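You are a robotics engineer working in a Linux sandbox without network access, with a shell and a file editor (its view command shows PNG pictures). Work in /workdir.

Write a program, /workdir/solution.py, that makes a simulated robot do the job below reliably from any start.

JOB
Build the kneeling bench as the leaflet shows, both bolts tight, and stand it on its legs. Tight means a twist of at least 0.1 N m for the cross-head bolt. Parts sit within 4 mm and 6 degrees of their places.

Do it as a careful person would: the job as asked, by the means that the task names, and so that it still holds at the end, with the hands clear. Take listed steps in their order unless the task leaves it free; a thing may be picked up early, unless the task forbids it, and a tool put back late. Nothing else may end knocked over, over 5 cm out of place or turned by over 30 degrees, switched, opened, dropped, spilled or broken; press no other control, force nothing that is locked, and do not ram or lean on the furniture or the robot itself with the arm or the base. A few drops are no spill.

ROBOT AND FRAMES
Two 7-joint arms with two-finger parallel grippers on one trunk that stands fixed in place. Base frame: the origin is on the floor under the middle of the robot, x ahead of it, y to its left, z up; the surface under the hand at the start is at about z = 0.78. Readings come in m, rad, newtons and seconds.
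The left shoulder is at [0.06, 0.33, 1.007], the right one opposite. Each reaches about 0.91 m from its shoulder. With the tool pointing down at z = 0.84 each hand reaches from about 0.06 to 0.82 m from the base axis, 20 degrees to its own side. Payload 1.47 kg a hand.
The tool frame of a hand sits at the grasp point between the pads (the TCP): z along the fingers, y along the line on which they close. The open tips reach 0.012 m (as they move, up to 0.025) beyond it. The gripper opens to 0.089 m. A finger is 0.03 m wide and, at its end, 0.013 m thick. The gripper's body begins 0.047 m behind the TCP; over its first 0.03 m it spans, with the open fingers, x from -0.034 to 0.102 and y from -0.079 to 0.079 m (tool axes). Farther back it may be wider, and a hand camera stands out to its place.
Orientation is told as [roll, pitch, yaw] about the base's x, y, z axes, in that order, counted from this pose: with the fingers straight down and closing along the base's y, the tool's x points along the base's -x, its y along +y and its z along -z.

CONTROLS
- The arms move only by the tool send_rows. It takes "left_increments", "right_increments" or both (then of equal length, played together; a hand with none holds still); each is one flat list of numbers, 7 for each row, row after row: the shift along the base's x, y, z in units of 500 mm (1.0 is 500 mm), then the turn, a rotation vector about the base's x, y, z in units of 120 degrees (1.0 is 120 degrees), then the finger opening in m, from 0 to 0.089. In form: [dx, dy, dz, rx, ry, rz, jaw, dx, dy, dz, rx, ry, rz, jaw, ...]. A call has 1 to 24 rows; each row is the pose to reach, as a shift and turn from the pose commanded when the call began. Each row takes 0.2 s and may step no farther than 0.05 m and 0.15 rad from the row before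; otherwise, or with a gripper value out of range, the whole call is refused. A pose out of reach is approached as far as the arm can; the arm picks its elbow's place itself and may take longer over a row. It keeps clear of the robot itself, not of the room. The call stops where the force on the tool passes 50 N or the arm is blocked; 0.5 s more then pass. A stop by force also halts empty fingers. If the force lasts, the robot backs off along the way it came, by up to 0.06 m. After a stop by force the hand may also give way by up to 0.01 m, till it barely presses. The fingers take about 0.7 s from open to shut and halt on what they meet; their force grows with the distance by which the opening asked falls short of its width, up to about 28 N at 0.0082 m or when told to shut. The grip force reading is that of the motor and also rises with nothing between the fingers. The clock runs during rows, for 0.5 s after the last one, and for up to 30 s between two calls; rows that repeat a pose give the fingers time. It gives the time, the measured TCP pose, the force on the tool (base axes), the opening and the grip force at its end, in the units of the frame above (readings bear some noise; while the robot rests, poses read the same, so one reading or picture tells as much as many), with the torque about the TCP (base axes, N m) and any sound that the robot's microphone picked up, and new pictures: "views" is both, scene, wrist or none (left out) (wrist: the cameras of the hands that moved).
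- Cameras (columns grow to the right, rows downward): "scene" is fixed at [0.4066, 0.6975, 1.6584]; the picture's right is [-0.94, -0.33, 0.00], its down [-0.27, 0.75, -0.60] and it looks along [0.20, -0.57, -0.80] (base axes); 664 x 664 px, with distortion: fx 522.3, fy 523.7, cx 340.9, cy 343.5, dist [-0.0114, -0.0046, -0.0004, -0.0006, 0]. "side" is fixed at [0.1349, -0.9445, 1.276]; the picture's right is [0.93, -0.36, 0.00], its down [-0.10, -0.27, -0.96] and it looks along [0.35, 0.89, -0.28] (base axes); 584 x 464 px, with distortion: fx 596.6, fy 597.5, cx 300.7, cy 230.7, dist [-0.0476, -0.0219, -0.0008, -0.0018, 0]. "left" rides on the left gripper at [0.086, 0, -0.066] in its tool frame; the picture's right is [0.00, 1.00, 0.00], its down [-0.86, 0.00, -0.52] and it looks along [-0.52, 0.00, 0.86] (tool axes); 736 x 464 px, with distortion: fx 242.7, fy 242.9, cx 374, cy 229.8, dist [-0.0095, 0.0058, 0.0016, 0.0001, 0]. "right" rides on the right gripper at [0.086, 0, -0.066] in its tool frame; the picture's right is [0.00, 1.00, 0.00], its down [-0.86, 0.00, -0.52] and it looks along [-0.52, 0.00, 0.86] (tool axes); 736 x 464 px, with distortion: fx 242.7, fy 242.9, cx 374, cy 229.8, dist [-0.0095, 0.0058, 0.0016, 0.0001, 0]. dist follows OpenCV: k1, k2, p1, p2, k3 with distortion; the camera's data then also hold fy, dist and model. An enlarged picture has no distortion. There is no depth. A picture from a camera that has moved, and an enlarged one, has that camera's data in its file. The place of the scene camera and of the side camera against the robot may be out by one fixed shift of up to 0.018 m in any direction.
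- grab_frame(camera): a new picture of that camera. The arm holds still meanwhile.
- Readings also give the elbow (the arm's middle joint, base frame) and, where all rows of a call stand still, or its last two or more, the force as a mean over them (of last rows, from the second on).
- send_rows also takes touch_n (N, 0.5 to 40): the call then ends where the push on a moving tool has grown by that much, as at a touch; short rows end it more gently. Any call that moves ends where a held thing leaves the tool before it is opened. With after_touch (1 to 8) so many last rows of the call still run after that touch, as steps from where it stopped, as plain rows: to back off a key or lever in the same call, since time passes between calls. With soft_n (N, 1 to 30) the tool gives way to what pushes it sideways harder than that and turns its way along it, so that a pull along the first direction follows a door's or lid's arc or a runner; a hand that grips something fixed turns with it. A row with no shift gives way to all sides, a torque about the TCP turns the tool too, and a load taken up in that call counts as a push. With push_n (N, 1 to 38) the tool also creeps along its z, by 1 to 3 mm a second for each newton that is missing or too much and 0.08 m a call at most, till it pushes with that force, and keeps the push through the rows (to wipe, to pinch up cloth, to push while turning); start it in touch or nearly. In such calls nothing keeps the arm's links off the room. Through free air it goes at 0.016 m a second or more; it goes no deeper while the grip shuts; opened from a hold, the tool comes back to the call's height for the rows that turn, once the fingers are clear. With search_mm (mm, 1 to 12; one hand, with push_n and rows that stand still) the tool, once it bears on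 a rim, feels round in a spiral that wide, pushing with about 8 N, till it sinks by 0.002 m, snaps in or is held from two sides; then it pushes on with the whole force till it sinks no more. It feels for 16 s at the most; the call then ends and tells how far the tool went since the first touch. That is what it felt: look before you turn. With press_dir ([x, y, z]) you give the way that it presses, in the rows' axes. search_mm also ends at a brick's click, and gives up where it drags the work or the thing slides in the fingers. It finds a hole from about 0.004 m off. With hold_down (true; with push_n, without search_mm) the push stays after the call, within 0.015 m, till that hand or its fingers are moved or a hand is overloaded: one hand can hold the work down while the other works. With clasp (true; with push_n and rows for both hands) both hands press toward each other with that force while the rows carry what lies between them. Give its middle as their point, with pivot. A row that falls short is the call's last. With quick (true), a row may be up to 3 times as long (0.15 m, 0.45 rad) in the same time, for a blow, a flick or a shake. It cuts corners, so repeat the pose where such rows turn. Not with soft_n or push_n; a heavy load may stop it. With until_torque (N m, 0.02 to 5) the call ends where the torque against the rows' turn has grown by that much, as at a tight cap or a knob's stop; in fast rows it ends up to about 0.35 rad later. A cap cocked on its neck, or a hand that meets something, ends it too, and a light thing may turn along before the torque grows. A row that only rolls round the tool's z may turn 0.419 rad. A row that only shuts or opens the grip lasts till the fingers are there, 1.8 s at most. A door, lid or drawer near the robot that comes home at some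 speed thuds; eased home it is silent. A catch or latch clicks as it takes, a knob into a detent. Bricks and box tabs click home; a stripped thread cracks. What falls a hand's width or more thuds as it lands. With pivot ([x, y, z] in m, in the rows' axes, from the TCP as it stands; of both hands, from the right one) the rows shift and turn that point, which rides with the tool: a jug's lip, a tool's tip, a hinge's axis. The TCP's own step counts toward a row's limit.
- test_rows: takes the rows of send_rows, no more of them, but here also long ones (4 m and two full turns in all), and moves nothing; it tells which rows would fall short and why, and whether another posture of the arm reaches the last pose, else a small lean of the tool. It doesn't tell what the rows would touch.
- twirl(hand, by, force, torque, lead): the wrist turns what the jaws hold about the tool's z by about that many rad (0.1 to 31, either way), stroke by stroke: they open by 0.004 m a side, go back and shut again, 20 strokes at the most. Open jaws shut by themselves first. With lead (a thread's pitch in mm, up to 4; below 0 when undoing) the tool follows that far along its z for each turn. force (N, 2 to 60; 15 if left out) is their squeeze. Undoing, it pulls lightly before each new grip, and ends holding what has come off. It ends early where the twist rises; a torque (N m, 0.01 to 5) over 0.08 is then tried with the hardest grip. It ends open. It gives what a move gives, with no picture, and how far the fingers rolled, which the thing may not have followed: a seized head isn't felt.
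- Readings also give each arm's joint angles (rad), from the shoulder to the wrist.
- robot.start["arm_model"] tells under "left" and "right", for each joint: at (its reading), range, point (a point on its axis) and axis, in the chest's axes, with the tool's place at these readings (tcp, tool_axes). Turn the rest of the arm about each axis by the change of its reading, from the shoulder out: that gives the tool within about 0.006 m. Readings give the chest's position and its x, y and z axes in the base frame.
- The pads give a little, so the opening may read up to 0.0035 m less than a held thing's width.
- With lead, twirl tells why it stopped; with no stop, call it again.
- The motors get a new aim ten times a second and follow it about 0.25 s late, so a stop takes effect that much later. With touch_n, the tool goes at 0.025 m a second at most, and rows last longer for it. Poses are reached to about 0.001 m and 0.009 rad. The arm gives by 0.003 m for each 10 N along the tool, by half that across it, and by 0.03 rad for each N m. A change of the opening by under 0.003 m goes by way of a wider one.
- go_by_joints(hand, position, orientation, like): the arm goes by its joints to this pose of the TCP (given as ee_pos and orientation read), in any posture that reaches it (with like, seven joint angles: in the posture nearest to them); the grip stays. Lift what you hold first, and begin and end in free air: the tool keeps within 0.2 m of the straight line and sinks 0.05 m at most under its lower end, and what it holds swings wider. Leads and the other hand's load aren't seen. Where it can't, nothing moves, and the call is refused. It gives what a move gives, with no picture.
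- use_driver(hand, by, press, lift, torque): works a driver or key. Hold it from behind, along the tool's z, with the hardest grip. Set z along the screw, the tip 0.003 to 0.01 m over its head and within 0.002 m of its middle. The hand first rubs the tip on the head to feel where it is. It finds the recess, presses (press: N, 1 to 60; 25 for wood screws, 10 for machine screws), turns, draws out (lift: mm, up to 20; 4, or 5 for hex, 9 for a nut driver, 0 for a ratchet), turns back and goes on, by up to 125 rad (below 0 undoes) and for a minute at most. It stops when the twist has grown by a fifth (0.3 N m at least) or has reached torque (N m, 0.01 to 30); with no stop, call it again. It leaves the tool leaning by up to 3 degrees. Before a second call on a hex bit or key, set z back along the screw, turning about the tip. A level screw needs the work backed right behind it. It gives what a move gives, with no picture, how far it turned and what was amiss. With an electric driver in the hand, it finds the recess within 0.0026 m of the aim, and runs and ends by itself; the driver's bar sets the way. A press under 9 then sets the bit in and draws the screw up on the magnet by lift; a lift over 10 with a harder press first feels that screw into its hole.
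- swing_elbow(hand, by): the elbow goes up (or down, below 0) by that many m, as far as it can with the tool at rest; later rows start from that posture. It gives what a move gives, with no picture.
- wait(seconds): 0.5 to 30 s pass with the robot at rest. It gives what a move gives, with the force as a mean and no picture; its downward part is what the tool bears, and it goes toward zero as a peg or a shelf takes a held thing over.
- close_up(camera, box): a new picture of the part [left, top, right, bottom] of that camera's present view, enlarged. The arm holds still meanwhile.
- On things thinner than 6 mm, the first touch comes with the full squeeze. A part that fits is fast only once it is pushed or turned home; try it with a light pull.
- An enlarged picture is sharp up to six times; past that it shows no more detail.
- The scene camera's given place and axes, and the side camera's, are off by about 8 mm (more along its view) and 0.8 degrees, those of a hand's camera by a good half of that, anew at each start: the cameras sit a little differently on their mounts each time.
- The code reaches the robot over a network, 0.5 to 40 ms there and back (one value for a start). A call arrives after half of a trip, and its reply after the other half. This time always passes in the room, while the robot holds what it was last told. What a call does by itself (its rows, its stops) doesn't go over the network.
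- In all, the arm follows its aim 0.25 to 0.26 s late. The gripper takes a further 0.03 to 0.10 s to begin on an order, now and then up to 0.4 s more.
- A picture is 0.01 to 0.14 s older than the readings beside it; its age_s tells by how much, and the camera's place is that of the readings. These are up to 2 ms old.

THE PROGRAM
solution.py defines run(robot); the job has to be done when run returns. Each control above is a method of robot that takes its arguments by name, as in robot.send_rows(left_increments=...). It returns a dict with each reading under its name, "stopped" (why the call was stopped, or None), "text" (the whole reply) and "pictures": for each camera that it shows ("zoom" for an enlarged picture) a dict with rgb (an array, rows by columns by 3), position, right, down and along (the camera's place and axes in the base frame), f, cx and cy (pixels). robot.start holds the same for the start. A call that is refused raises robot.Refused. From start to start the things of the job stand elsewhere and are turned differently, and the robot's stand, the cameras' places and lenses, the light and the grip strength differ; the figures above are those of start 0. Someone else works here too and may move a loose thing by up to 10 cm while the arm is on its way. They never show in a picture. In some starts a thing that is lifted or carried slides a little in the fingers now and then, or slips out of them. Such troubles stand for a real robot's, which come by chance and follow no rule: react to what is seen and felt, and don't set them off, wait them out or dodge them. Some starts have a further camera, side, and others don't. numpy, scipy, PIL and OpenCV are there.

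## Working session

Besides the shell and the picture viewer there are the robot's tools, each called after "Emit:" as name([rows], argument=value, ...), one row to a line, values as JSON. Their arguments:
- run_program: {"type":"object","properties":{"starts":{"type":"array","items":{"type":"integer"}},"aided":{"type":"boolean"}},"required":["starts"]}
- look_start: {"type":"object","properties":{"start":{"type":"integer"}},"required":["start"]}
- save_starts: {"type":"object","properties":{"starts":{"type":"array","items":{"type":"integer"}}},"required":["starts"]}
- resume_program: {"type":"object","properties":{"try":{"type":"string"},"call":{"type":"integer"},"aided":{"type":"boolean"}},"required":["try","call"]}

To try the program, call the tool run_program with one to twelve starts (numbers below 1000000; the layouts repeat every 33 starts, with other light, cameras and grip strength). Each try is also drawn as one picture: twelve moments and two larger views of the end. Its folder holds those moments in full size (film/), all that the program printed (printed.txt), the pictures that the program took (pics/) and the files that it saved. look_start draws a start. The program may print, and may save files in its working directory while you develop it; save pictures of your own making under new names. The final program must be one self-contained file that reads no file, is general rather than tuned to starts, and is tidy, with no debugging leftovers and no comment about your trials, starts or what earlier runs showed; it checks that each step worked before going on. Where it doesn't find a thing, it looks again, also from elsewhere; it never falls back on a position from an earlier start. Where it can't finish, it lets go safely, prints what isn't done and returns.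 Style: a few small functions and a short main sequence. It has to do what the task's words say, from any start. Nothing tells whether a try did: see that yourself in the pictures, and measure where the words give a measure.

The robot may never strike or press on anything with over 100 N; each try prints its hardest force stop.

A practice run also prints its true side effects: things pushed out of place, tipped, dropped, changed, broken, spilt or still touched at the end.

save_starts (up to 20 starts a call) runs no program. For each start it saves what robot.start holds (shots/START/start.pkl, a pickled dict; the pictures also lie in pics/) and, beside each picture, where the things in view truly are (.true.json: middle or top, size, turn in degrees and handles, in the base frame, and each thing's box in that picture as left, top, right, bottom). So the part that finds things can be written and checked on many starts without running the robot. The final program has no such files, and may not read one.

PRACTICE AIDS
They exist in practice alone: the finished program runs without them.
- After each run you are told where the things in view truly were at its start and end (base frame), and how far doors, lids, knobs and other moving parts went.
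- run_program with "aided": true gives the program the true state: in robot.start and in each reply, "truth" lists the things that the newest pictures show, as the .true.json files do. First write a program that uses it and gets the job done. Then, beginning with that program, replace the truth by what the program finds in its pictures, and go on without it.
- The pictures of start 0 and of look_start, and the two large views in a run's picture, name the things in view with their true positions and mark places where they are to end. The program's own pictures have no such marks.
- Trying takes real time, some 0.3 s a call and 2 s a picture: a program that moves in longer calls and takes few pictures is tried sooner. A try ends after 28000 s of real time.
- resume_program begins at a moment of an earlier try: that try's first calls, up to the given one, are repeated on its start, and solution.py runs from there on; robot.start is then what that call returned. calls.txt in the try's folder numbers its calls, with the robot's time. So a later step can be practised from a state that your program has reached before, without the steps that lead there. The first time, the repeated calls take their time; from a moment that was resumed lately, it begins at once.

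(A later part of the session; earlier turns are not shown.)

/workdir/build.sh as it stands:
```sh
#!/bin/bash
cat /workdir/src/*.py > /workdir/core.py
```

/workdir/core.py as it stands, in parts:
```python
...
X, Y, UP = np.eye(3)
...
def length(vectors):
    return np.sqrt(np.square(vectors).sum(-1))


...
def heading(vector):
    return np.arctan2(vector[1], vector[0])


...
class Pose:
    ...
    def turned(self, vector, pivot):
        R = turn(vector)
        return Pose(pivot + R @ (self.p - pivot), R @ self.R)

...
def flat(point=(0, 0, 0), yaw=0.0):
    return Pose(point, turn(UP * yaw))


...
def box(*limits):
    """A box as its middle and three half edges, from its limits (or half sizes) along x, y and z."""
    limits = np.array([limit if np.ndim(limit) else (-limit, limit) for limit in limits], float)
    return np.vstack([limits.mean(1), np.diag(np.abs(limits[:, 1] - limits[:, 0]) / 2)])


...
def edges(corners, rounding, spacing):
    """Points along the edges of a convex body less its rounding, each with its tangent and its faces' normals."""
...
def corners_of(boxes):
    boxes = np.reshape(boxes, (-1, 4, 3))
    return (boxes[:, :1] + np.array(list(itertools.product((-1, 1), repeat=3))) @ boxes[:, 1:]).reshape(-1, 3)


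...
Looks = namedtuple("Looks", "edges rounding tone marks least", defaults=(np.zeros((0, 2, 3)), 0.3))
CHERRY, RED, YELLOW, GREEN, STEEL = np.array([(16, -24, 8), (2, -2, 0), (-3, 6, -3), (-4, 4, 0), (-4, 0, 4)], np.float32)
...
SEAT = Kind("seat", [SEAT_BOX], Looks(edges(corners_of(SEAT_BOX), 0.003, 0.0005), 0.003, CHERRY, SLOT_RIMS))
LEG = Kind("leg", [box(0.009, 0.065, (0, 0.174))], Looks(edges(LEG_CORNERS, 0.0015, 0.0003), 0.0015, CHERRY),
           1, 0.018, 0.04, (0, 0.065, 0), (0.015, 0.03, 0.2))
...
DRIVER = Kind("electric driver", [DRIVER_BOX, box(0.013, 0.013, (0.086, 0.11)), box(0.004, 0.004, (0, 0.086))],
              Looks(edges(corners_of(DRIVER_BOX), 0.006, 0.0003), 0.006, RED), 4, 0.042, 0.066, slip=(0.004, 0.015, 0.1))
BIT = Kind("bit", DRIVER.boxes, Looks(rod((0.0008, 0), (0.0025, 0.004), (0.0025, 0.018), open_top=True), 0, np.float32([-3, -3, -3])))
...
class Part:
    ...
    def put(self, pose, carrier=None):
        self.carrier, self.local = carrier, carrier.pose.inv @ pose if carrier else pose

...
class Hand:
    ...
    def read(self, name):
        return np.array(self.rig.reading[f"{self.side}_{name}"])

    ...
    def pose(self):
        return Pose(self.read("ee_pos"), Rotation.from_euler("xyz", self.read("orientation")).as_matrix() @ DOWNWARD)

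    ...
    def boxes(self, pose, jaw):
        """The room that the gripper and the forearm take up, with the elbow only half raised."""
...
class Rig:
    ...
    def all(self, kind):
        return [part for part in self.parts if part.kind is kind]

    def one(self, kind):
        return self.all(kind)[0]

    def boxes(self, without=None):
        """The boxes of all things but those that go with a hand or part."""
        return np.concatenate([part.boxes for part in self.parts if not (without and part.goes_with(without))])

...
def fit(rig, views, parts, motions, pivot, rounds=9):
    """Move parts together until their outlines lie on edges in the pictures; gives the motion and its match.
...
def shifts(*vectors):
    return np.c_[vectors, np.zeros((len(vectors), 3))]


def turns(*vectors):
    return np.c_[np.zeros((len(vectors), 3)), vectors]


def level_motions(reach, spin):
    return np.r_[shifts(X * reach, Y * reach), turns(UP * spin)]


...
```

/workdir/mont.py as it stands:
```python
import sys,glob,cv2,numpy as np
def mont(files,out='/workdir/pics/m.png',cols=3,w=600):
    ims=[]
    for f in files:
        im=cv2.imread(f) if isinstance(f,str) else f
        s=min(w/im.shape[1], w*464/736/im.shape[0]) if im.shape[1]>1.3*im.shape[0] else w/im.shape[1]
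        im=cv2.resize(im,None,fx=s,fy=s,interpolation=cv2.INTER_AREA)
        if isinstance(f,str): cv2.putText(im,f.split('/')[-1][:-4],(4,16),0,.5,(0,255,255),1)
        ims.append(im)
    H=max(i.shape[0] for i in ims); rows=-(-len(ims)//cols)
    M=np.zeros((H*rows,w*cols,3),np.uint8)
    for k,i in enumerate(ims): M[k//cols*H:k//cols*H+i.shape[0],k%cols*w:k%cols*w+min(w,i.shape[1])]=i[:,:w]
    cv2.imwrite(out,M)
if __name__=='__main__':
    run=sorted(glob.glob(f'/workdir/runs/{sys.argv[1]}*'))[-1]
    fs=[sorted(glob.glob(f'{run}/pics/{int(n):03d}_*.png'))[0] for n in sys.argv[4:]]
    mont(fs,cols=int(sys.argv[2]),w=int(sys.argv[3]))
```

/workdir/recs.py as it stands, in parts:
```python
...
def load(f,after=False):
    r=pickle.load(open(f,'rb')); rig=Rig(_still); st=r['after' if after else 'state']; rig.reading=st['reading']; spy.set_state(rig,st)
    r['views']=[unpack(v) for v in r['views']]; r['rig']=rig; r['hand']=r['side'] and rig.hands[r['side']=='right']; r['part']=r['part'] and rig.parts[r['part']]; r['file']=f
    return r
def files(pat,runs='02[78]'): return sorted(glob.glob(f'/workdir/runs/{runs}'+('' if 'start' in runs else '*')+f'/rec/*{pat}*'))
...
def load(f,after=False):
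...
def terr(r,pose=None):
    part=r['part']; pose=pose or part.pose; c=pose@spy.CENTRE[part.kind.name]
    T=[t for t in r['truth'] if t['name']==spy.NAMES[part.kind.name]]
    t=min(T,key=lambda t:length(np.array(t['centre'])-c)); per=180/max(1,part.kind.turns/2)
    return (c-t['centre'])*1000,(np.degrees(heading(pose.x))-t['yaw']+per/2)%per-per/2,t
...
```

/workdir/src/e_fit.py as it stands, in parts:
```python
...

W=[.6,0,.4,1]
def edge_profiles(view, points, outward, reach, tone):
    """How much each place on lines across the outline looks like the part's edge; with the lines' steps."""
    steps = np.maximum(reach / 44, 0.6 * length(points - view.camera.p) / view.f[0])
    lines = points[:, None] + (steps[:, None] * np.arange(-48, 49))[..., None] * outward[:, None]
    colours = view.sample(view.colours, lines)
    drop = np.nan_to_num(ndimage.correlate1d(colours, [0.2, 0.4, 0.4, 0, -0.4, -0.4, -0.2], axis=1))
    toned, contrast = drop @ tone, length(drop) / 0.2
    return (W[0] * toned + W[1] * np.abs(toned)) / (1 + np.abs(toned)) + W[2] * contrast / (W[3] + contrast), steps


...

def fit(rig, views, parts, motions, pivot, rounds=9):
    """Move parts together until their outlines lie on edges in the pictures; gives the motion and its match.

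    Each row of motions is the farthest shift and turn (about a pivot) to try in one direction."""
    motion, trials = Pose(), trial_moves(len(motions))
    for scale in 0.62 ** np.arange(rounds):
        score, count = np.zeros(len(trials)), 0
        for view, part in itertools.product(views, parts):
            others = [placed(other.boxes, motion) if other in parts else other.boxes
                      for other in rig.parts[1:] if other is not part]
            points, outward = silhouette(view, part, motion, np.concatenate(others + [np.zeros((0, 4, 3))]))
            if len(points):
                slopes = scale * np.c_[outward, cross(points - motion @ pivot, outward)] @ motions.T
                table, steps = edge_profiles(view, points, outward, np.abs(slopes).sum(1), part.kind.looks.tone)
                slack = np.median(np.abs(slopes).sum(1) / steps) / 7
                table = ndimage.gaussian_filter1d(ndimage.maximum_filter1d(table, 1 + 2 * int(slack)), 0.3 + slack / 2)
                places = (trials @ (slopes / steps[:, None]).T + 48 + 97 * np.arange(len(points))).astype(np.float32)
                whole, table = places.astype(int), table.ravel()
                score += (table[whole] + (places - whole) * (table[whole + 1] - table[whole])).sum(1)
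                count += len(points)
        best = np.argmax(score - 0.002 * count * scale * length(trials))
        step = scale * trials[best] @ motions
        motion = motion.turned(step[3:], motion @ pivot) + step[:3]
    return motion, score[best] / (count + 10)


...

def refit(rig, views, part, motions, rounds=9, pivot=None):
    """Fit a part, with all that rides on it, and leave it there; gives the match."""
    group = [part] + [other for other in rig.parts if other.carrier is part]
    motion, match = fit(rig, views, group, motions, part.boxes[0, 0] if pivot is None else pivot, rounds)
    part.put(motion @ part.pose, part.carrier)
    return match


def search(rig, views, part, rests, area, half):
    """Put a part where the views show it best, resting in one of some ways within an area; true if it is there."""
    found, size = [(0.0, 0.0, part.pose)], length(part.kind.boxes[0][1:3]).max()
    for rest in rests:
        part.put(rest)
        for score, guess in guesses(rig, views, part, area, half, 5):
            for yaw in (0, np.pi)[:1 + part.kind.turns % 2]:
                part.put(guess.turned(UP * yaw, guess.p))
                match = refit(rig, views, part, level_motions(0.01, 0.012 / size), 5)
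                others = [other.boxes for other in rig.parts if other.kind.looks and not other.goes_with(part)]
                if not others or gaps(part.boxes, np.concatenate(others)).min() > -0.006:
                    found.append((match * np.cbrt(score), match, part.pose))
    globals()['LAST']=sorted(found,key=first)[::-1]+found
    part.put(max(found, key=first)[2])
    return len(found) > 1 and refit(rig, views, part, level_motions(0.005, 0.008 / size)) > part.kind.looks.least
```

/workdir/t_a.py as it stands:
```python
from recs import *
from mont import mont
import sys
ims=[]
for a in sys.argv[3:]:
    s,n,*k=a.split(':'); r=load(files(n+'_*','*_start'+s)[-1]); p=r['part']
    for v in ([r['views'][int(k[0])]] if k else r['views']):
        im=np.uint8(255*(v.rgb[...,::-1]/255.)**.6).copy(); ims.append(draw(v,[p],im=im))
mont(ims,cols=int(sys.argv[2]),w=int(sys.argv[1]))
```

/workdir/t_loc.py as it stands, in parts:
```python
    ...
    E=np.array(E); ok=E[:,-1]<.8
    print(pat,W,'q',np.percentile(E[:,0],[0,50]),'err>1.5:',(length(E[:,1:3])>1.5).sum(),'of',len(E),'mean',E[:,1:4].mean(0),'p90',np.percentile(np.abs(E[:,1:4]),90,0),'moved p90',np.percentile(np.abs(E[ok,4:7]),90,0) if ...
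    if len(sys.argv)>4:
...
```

View /workdir/pics/m.png

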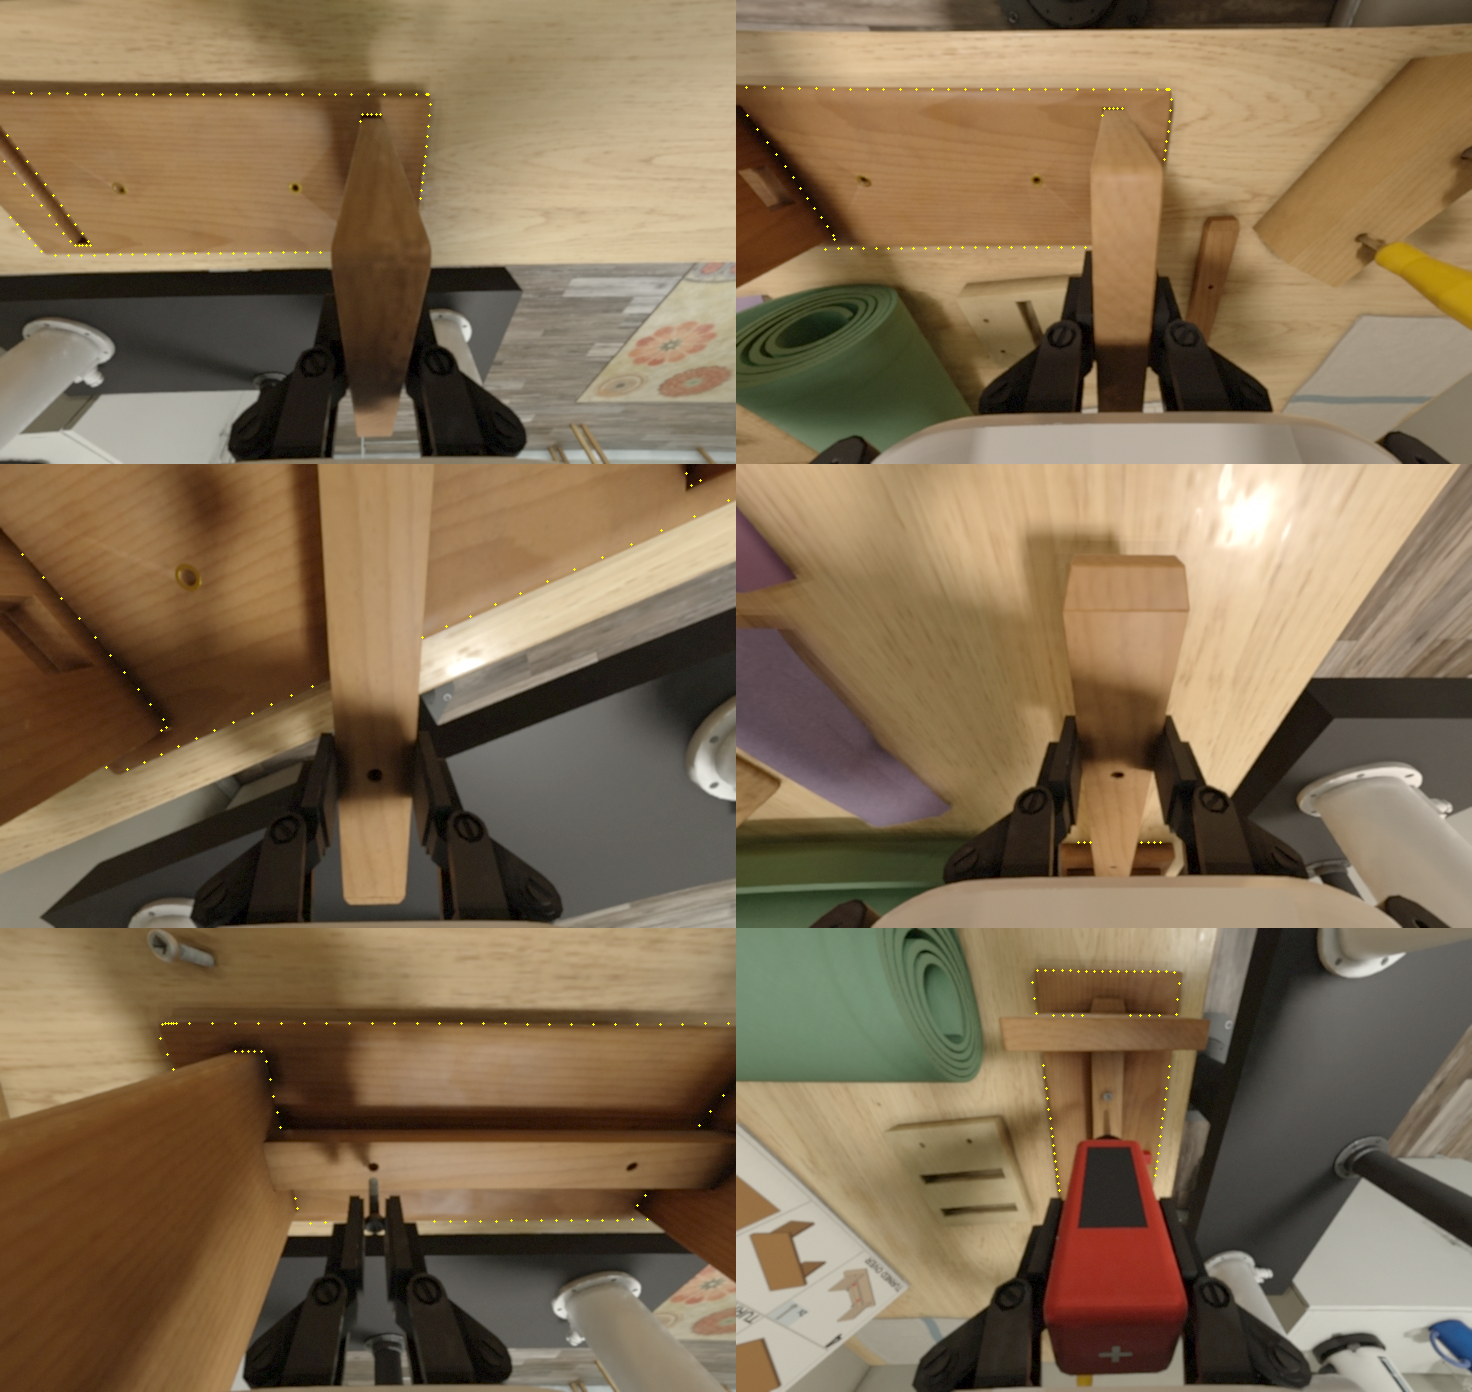

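```bash
cd /workdir && export OMP_NUM_THREADS=1 && cat > t_seat.py <<'E'
from recs import *
import sys
pat=sys.argv[1]; RS=[load(f) for f in files(pat,'032')]
for W in eval(sys.argv[2]):
    core.W[:]=W; E=[]; rng=np.random.default_rng(0)
    for r in RS:
        rig=r['rig']; p=rig.one(SEAT); r['part']=p; L=p.pose
        e0,y0,t=terr(r); d=rng.uniform(-.004,.004,3); p.put(L.turned(UP*d[2]/.21,L.p)+d*[1,1,0])
        m,q=fit(rig,r['views'],[p]+[l for l in rig.all(LEG) if l.carrier is p],level_motions(.006,.03),p.pose.p); p.put(m@p.pose); e,dy,_=terr(r)
        E.append([q,*e[:2],dy,*((p.pose.p-L.p)@L.R)[:2]*1000,np.degrees(heading((p.pose@L.inv).x)),length(e0[:2])]); p.put(L,p.carrier)
    E=np.array(E)
    print(pat,W,'q',np.percentile(E[:,0],[0,50]),'err>1.5:',(length(E[:,1:3])>1.5).sum(),'of',len(E),'moved p50,p90',np.percentile(np.abs(E[:,4:7]),[50,90],0).ravel(),flush=True)
    if len(sys.argv)>3:
        for r,e in zip(RS,E):
            if length(e[1:3])>1.2 or sys.argv[3]=='a': print('  ',r['file'].split('/')[3][9:],r['file'].split('/')[-1][:3],r['hand'].held and r['hand'].held.kind.name,e.round(2))
E
python t_seat.py bar_bar '[[0,0,1,.6],[.3,0,.7,.8]]' a & python t_seat.py seat_seat '[[0,0,1,.6]]' v > /tmp/o.txt; wait; cat /tmp/o.txt
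```

```text
bar_bar [0, 0, 1, 0.6] q [0.75 0.79] err>1.5: 0 of 12 moved p50,p90 [0.28 0.3  0.21 0.59 0.74 0.37]
   13 023 None [ 0.8  -0.24  0.31 -0.03  0.32  0.22 -0.03  0.  ]
   13 026 None [ 0.8  -0.33  0.56 -0.07  0.59  0.29 -0.07  0.  ]
   14 022 None [ 0.75 -0.11  0.3  -0.26  0.3   0.11 -0.26  0.  ]
   14 025 None [ 0.77 -0.08 -0.   -0.19 -0.    0.08 -0.19  0.  ]
   15 023 None [ 0.79 -0.06 -0.17 -0.23  0.23  0.76 -0.16  0.79]
   15 026 None [ 0.81  0.68 -0.07 -0.11  0.26  0.02 -0.04  0.79]
   16 022 None [ 0.8  -0.6   0.08  0.25  0.05  0.61  0.25  0.  ]
   16 025 None [ 0.79 -0.77  0.63  0.13  0.59  0.8   0.13  0.  ]
   17 023 None [ 0.77 -0.56  0.77 -0.42  0.8   0.52 -0.42  0.  ]
   17 026 None [ 0.76 -0.49 -0.33 -0.25 -0.3   0.51 -0.25  0.  ]
   18 022 None [ 0.8  -0.23 -0.29  0.22 -0.26  0.26  0.22  0.  ]
   18 025 None [ 0.79 -0.31 -0.02  0.38  0.01  0.31  0.38  0.  ]
bar_bar [0.3, 0, 0.7, 0.8] q [0.56 0.59] err>1.5: 0 of 12 moved p50,p90 [0.51 0.17 0.18 0.8  0.63 0.39]
   13 023 None [ 0.59 -0.1  -0.1  -0.06 -0.09  0.11 -0.06  0.  ]
   13 026 None [ 0.59 -0.06  0.5  -0.03  0.5   0.03 -0.03  0.  ]
   14 022 None [ 0.58 -0.19  0.84 -0.34  0.84  0.19 -0.34  0.  ]
   14 025 None [ 0.6  -0.14  0.18 -0.21  0.18  0.14 -0.21  0.  ]
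   15 023 None [ 0.56  0.58 -0.46 -0.21 -0.12  0.15 -0.14  0.79]
   15 026 None [ 0.59  0.71 -0.84 -0.13 -0.51  0.06 -0.06  0.79]
   16 022 None [ 0.59 -0.62  0.65  0.17  0.62  0.65  0.17  0.  ]
   16 025 None [ 0.59 -0.77  0.45  0.06  0.41  0.79  0.06  0.  ]
   17 023 None [ 0.58 -0.33  0.8  -0.4   0.81  0.29 -0.4   0.  ]
   17 026 None [ 0.59 -0.43 -0.7  -0.19 -0.68  0.46 -0.19  0.  ]
   18 022 None [ 0.62 -0.19 -0.56  0.34 -0.53  0.24  0.34  0.  ]
   18 025 None [ 0.6  -0.12 -0.16  0.44 -0.15  0.14  0.44  0.  ]
seat_seat [0, 0, 1, 0.6] q [0.35 0.73] err>1.5: 17 of 49 moved p50,p90 [0.84 0.57 0.16 3.04 1.82 0.65]
   12 005 leg [ 0.74 -0.14  3.05  0.1   2.47  0.19 -0.09  0.62]
   12 015 locking bar [ 0.64  0.38  1.25  0.1   1.62  0.58 -0.09  0.87]
   12 019 locking bar [ 0.42  4.62  4.96 -0.41  5.8  -3.19 -0.6   0.87]
   13 005 leg [ 0.75 -0.67  2.86  0.12  2.27  0.22  0.03  0.68]
   13 020 locking bar [ 0.58 -1.78  4.23  1.06  4.34  1.48  1.06  0.  ]
   14 010 leg [ 0.73 -1.26  2.87  0.16  2.97  1.74 -0.27  0.47]
   14 015 locking bar [ 0.68  0.38 -2.15 -0.77 -2.05  1.06 -0.2   1.46]
   14 019 locking bar [ 0.35 -1.14  0.57 -0.39  0.57  1.14 -0.39  0.  ]
   14 040 electric driver [ 0.73  1.94 -0.6  -0.94 -1.6  -0.94 -0.94  1.41]
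   15 006 leg [ 0.73 -0.65 -3.69 -0.03 -3.31  0.72  0.04  0.43]
   15 011 leg [ 0.71 -0.19  3.24 -0.11  3.65  0.54 -0.04  0.79]
   15 016 locking bar [ 0.67  0.92 -1.67 -0.29 -1.36 -0.06 -0.22  0.79]
   16 015 locking bar [0.7  0.33 1.58 0.08 1.56 1.62 0.04 1.87]
   16 019 locking bar [ 0.35  3.59 -0.32  0.56 -0.13 -3.6   0.56  0.  ]
   16 034 bolt [ 0.74 -0.87  1.08  0.09  1.04  0.93  0.09  0.  ]
   17 006 leg [ 0.73 -0.64  1.94  0.74  2.14  0.05  0.19  0.54]
   17 020 locking bar [ 0.53  3.62 -0.84 -0.97 -1.03 -3.57 -0.97  0.  ]
   17 044 electric driver [ 0.72  1.32  0.98 -0.59  0.96 -0.37 -0.59  1.  ]
   18 005 leg [ 0.76 -0.28  1.31  0.37  1.43 -0.02 -0.15  0.18]
   18 015 locking bar [ 0.68  1.06 -0.96  0.53 -0.74  0.9   0.    1.87]
   18 019 locking bar [ 0.53  4.37  1.08 -0.85  0.61 -4.46 -0.85  0.  ]
   19 010 leg [ 0.72  2.44  3.12 -0.46  3.87  2.15 -0.32  1.45]
```

```bash
cd /workdir && export OMP_NUM_THREADS=1 && python t_a.py 490 3 14:038:1 14:039:1 14:041:1 17:043:1 17:045:1 17:047:1 16:039:1 16:041:1 16:042:0 2>&1 | tail -3; ls runs/032_start17/rec | tail -18
```

```text
037_sight_driver.pkl
038_held_driver.pkl
039_held_driver.pkl
040_seat_seat.pkl
041_held_driver.pkl
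042_tight_bolt.pkl
043_held_driver.pkl
044_seat_seat.pkl
045_held_driver.pkl
046_tight_bolt.pkl
047_held_driver.pkl
048_tight_bolt.pkl
049_held_driver.pkl
050_tight_bolt.pkl
051_held_driver.pkl
052_tight_bolt.pkl
053_held_driver.pkl
054_tight_bolt.pkl
```

View /workdir/pics/m.png

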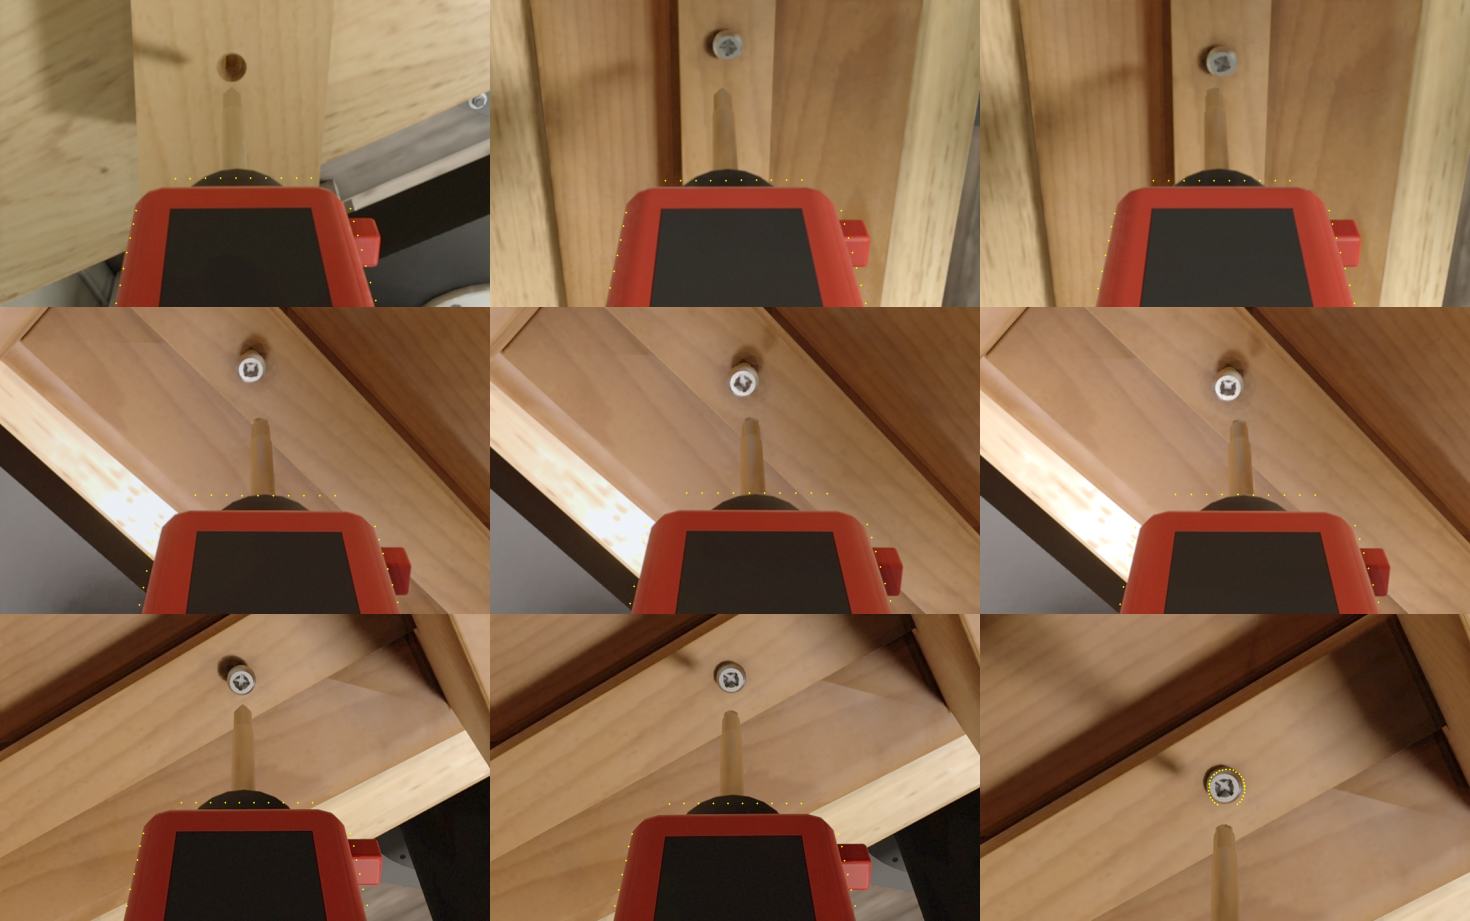

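```bash
cd /workdir && export OMP_NUM_THREADS=1 && python - <<'E'
import re
p='src/e_fit.py'; s=open(p).read()
s=s.replace('''W=[.6,0,.4,1]
def edge_profiles(view, points, outward, reach, tone):
    """How much each place on lines across the outline looks like the part's edge; with the lines' steps."""''','''def edge_profiles(view, points, outward, reach, tone):
    """How much each place on lines across the outline looks like an edge (of a tone, if given); with the steps."""''')
s=s.replace('''    toned, contrast = drop @ tone, length(drop) / 0.2
    return (W[0] * toned + W[1] * np.abs(toned)) / (1 + np.abs(toned)) + W[2] * contrast / (W[3] + contrast), steps
''','''    contrast = length(drop) / 0.2
    if tone is None:
        return contrast / (0.6 + contrast), steps
    return 0.6 * (drop @ tone) / (1 + np.abs(drop @ tone)) + 0.4 * contrast / (1 + contrast), steps
''')
s=s.replace("def fit(rig, views, parts, motions, pivot, rounds=9):","def fit(rig, views, parts, motions, pivot, rounds=9, toned=False):")
s=s.replace("table, steps = edge_profiles(view, points, outward, np.abs(slopes).sum(1), part.kind.looks.tone)","tone = part.kind.looks.tone if toned else None\n                table, steps = edge_profiles(view, points, outward, np.abs(slopes).sum(1), tone)")
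s=s.replace("def refit(rig, views, part, motions, rounds=9, pivot=None):","def refit(rig, views, part, motions, rounds=9, pivot=None, toned=False):")
s=s.replace("part.boxes[0, 0] if pivot is None else pivot, rounds)","part.boxes[0, 0] if pivot is None else pivot, rounds, toned)")
s=s.replace("level_motions(0.01, 0.012 / size), 5)","level_motions(0.01, 0.012 / size), 5, toned=True)")
s=s.replace("    globals()['LAST']=sorted(found,key=first)[::-1]+found\n","")
s=s.replace("    return len(found) > 1 and refit(rig, views, part, level_motions(0.005, 0.008 / size)) > part.kind.looks.least","    match = refit(rig, views, part, level_motions(0.005, 0.008 / size), toned=True)\n    return len(found) > 1 and match > part.kind.looks.least")
open(p,'w').write(s)
E
./build.sh; python t_a.py 736 2 14:039:0 17:047:0 14:037:0 16:039:0
```

```text
(no output)
```

View /workdir/pics/m.png

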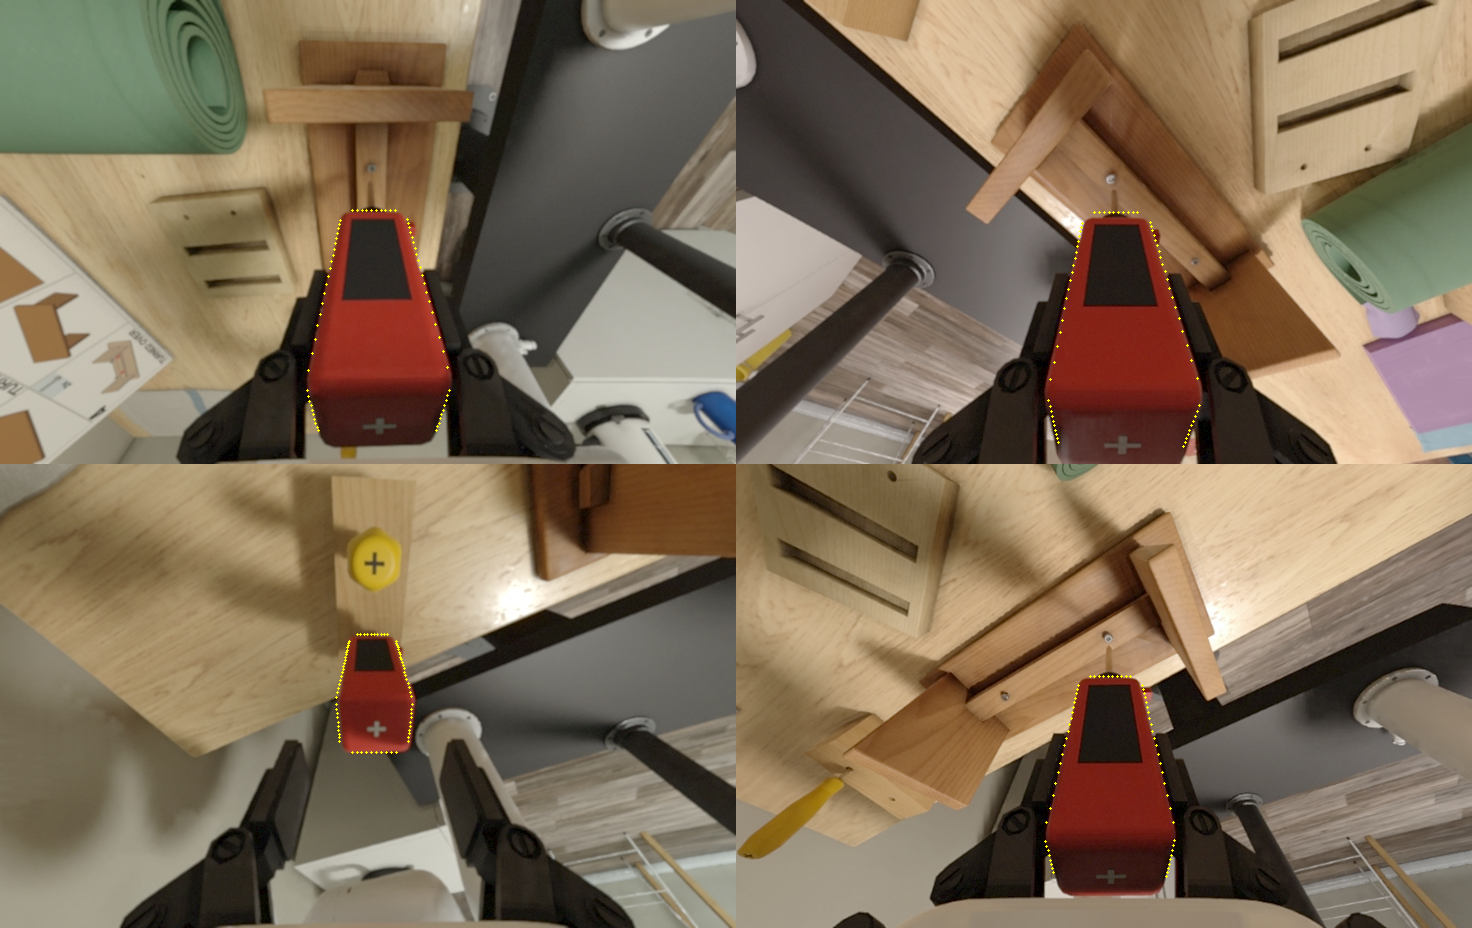

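```bash
cd /workdir && export OMP_NUM_THREADS=1 && cat > t_drv.py <<'E'
from recs import *
import sys
RS=[load(f) for f in files('held_driver','032')+files('held_driver','02[78]')[::2]]
print(len(RS), RS[0]['truth'] and terr(RS[0])[2])
for zb,zt,hw,rd in eval(sys.argv[1]):
    K=DRIVER._replace(looks=Looks(edges(corners_of(box(hw,hw,(zb,zt))),rd,.0003),rd,RED)); E=[]
    for r in RS:
        h=r['hand']; p=r['part']; P=h.pose; rig=r['rig']; L=p.pose; pv=P@[0,0,.012]; p.kind=K
        q=refit(rig,r['views'],p,np.r_[shifts(P.x*.001,UP*.015,P.y*.001),turns(P.y*.08,P.x*.01,P.z*.01)],11,pv)
        e,_,t=terr(r); tip=p.pose.p; p.kind=BIT
        qb=refit(rig,r['views'][1:],p,turns(P.y*.04,P.x*.02),9,pv,True); d=(p.pose.p-tip)@P.R*1000
        E.append([q,qb,*(e@P.R),d[0],d[1]]); p.kind=DRIVER; p.put(L,h)
    E=np.array(E); ok=E[:,1]>.29
    print(zb,zt,hw,rd,'q',E[:,0].mean().round(3),ok.sum(),'centre err med',np.median(E[:,2:5],0),'sd',E[:,2:5].std(0),'tip move med',np.median(E[ok,5:],0),'sd',E[ok,5:].std(0),flush=True)
E
python t_drv.py '[(.11,.22,.021,.006),(.113,.22,.021,.006),(.11,.22,.021,.008)]' & python t_drv.py '[(.113,.22,.021,.004),(.113,.223,.021,.006),(.11,.22,.02,.004)]' | tail -3; wait
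```

```text
51 {'name': 'electric cross screwdriver', 'centre': [0.334, 0.365, 1.024], 'size': [0.042, 0.042, 0.134], 'yaw': -26.0, 'tilt': 1, 'foot_top_z': [0.957, 1.092]}
0.11 0.22 0.021 0.006 q 0.776 44 centre err med [-0.49 -0.08 -0.2 ] sd [0.68 0.71 1.8 ] tip move med [ 2.24 -0.39] sd [2.13 0.47]
0.113 0.22 0.021 0.006 q 0.767 45 centre err med [-0.3  -0.15  0.71] sd [0.87 0.67 1.47] tip move med [ 0.2 -0.3] sd [4.26 0.61]
0.11 0.22 0.021 0.008 q 0.76 44 centre err med [ 0.85 -0.05 -1.97] sd [0.66 0.69 3.57] tip move med [ 0.77 -0.28] sd [2.87 0.79]
0.113 0.22 0.021 0.004 q 0.766 44 centre err med [-1.64 -0.06  2.7 ] sd [0.74 0.66 1.29] tip move med [ 1.98 -0.36] sd [1.97 0.47]
0.113 0.223 0.021 0.006 q 0.776 43 centre err med [-0.46 -0.1   2.66] sd [0.68 0.71 2.34] tip move med [ 1.9  -0.33] sd [2.18 0.47]
0.11 0.22 0.02 0.004 q 0.757 43 centre err med [ 0.67 -0.35 -0.6 ] sd [0.68 0.7  1.42] tip move med [3.07 0.37] sd [1.56 0.87]
```

```bash
cd /workdir && export OMP_NUM_THREADS=1 && cat > t_pres.py <<'E'
from recs import *
import sys
for pat in sys.argv[1:]:
    RS=[load(f) for f in files(pat,'032')]; RS=RS[::max(1,len(RS)//16)]; E=[]; rng=np.random.default_rng(0)
    for r in RS:
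        p=r['part']; rig=r['rig']; L=p.pose; size=length(p.kind.boxes[0][1:3]).max(); row=[]
        for off in (0,.045):
            a=rng.uniform(0,6.3); p.put(L+off*flat(yaw=a).x,p.carrier)
            q=refit(rig,r['views'],p,level_motions(.012,min(.2,.014/size)),10); qt=refit(rig,r['views'],p,level_motions(.002,.002/size),3,toned=True)
            if not off: e=terr(r)[0]
            row+=[q,qt]
        E.append(row+[length(e[:2])]); p.put(L,p.carrier)
    E=np.array(E); print(pat,len(E),'true q',np.percentile(E[:,0],[0,20,50]),'toned',np.percentile(E[:,1],[0,20,50]),'| false q',np.percentile(E[:,2],[50,80,100]),'toned',np.percentile(E[:,3],[50,80,100]),'err',np.percentile(E[:,4],[50,80,100]),flush=True)
E
python t_pres.py sight_leg sight_bar sight_driver & python t_pres.py sight_bolt confirm_leg confirm_bolt bench_seat; wait
```

```text
sight_bolt 11 true q [0.67 0.69 0.73] toned [0.23 0.34 0.36] | false q [0.34 0.4  0.63] toned [0.1  0.14 0.17] err [0.45 0.66 0.85]
sight_leg 19 true q [0.62 0.67 0.7 ] toned [0.24 0.38 0.4 ] | false q [0.5  0.55 0.62] toned [0.2  0.28 0.34] err [1.04 1.41 3.37]
confirm_leg 16 true q [0.65 0.71 0.72] toned [0.21 0.24 0.26] | false q [0.44 0.53 0.62] toned [0.17 0.22 0.33] err [3.67 4.48 5.18]
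confirm_bolt 11 true q [0.64 0.67 0.72] toned [0.39 0.4  0.44] | false q [0.43 0.46 0.48] toned [0.13 0.17 0.18] err [0.6  0.8  1.27]
sight_bar 28 true q [0.73 0.75 0.77] toned [0.17 0.19 0.33] | false q [0.48 0.53 0.6 ] toned [0.17 0.23 0.29] err [1.26 2.18 4.96]
bench_seat 4 true q [0.66 0.71 0.76] toned [0.36 0.36 0.38] | false q [0.5  0.57 0.64] toned [0.17 0.23 0.31] err [1.42 1.85 2.47]
sight_driver 7 true q [0.71 0.73 0.79] toned [0.46 0.49 0.54] | false q [0.43 0.44 0.48] toned [0.13 0.2  0.26] err [1.52 1.65 1.68]
```

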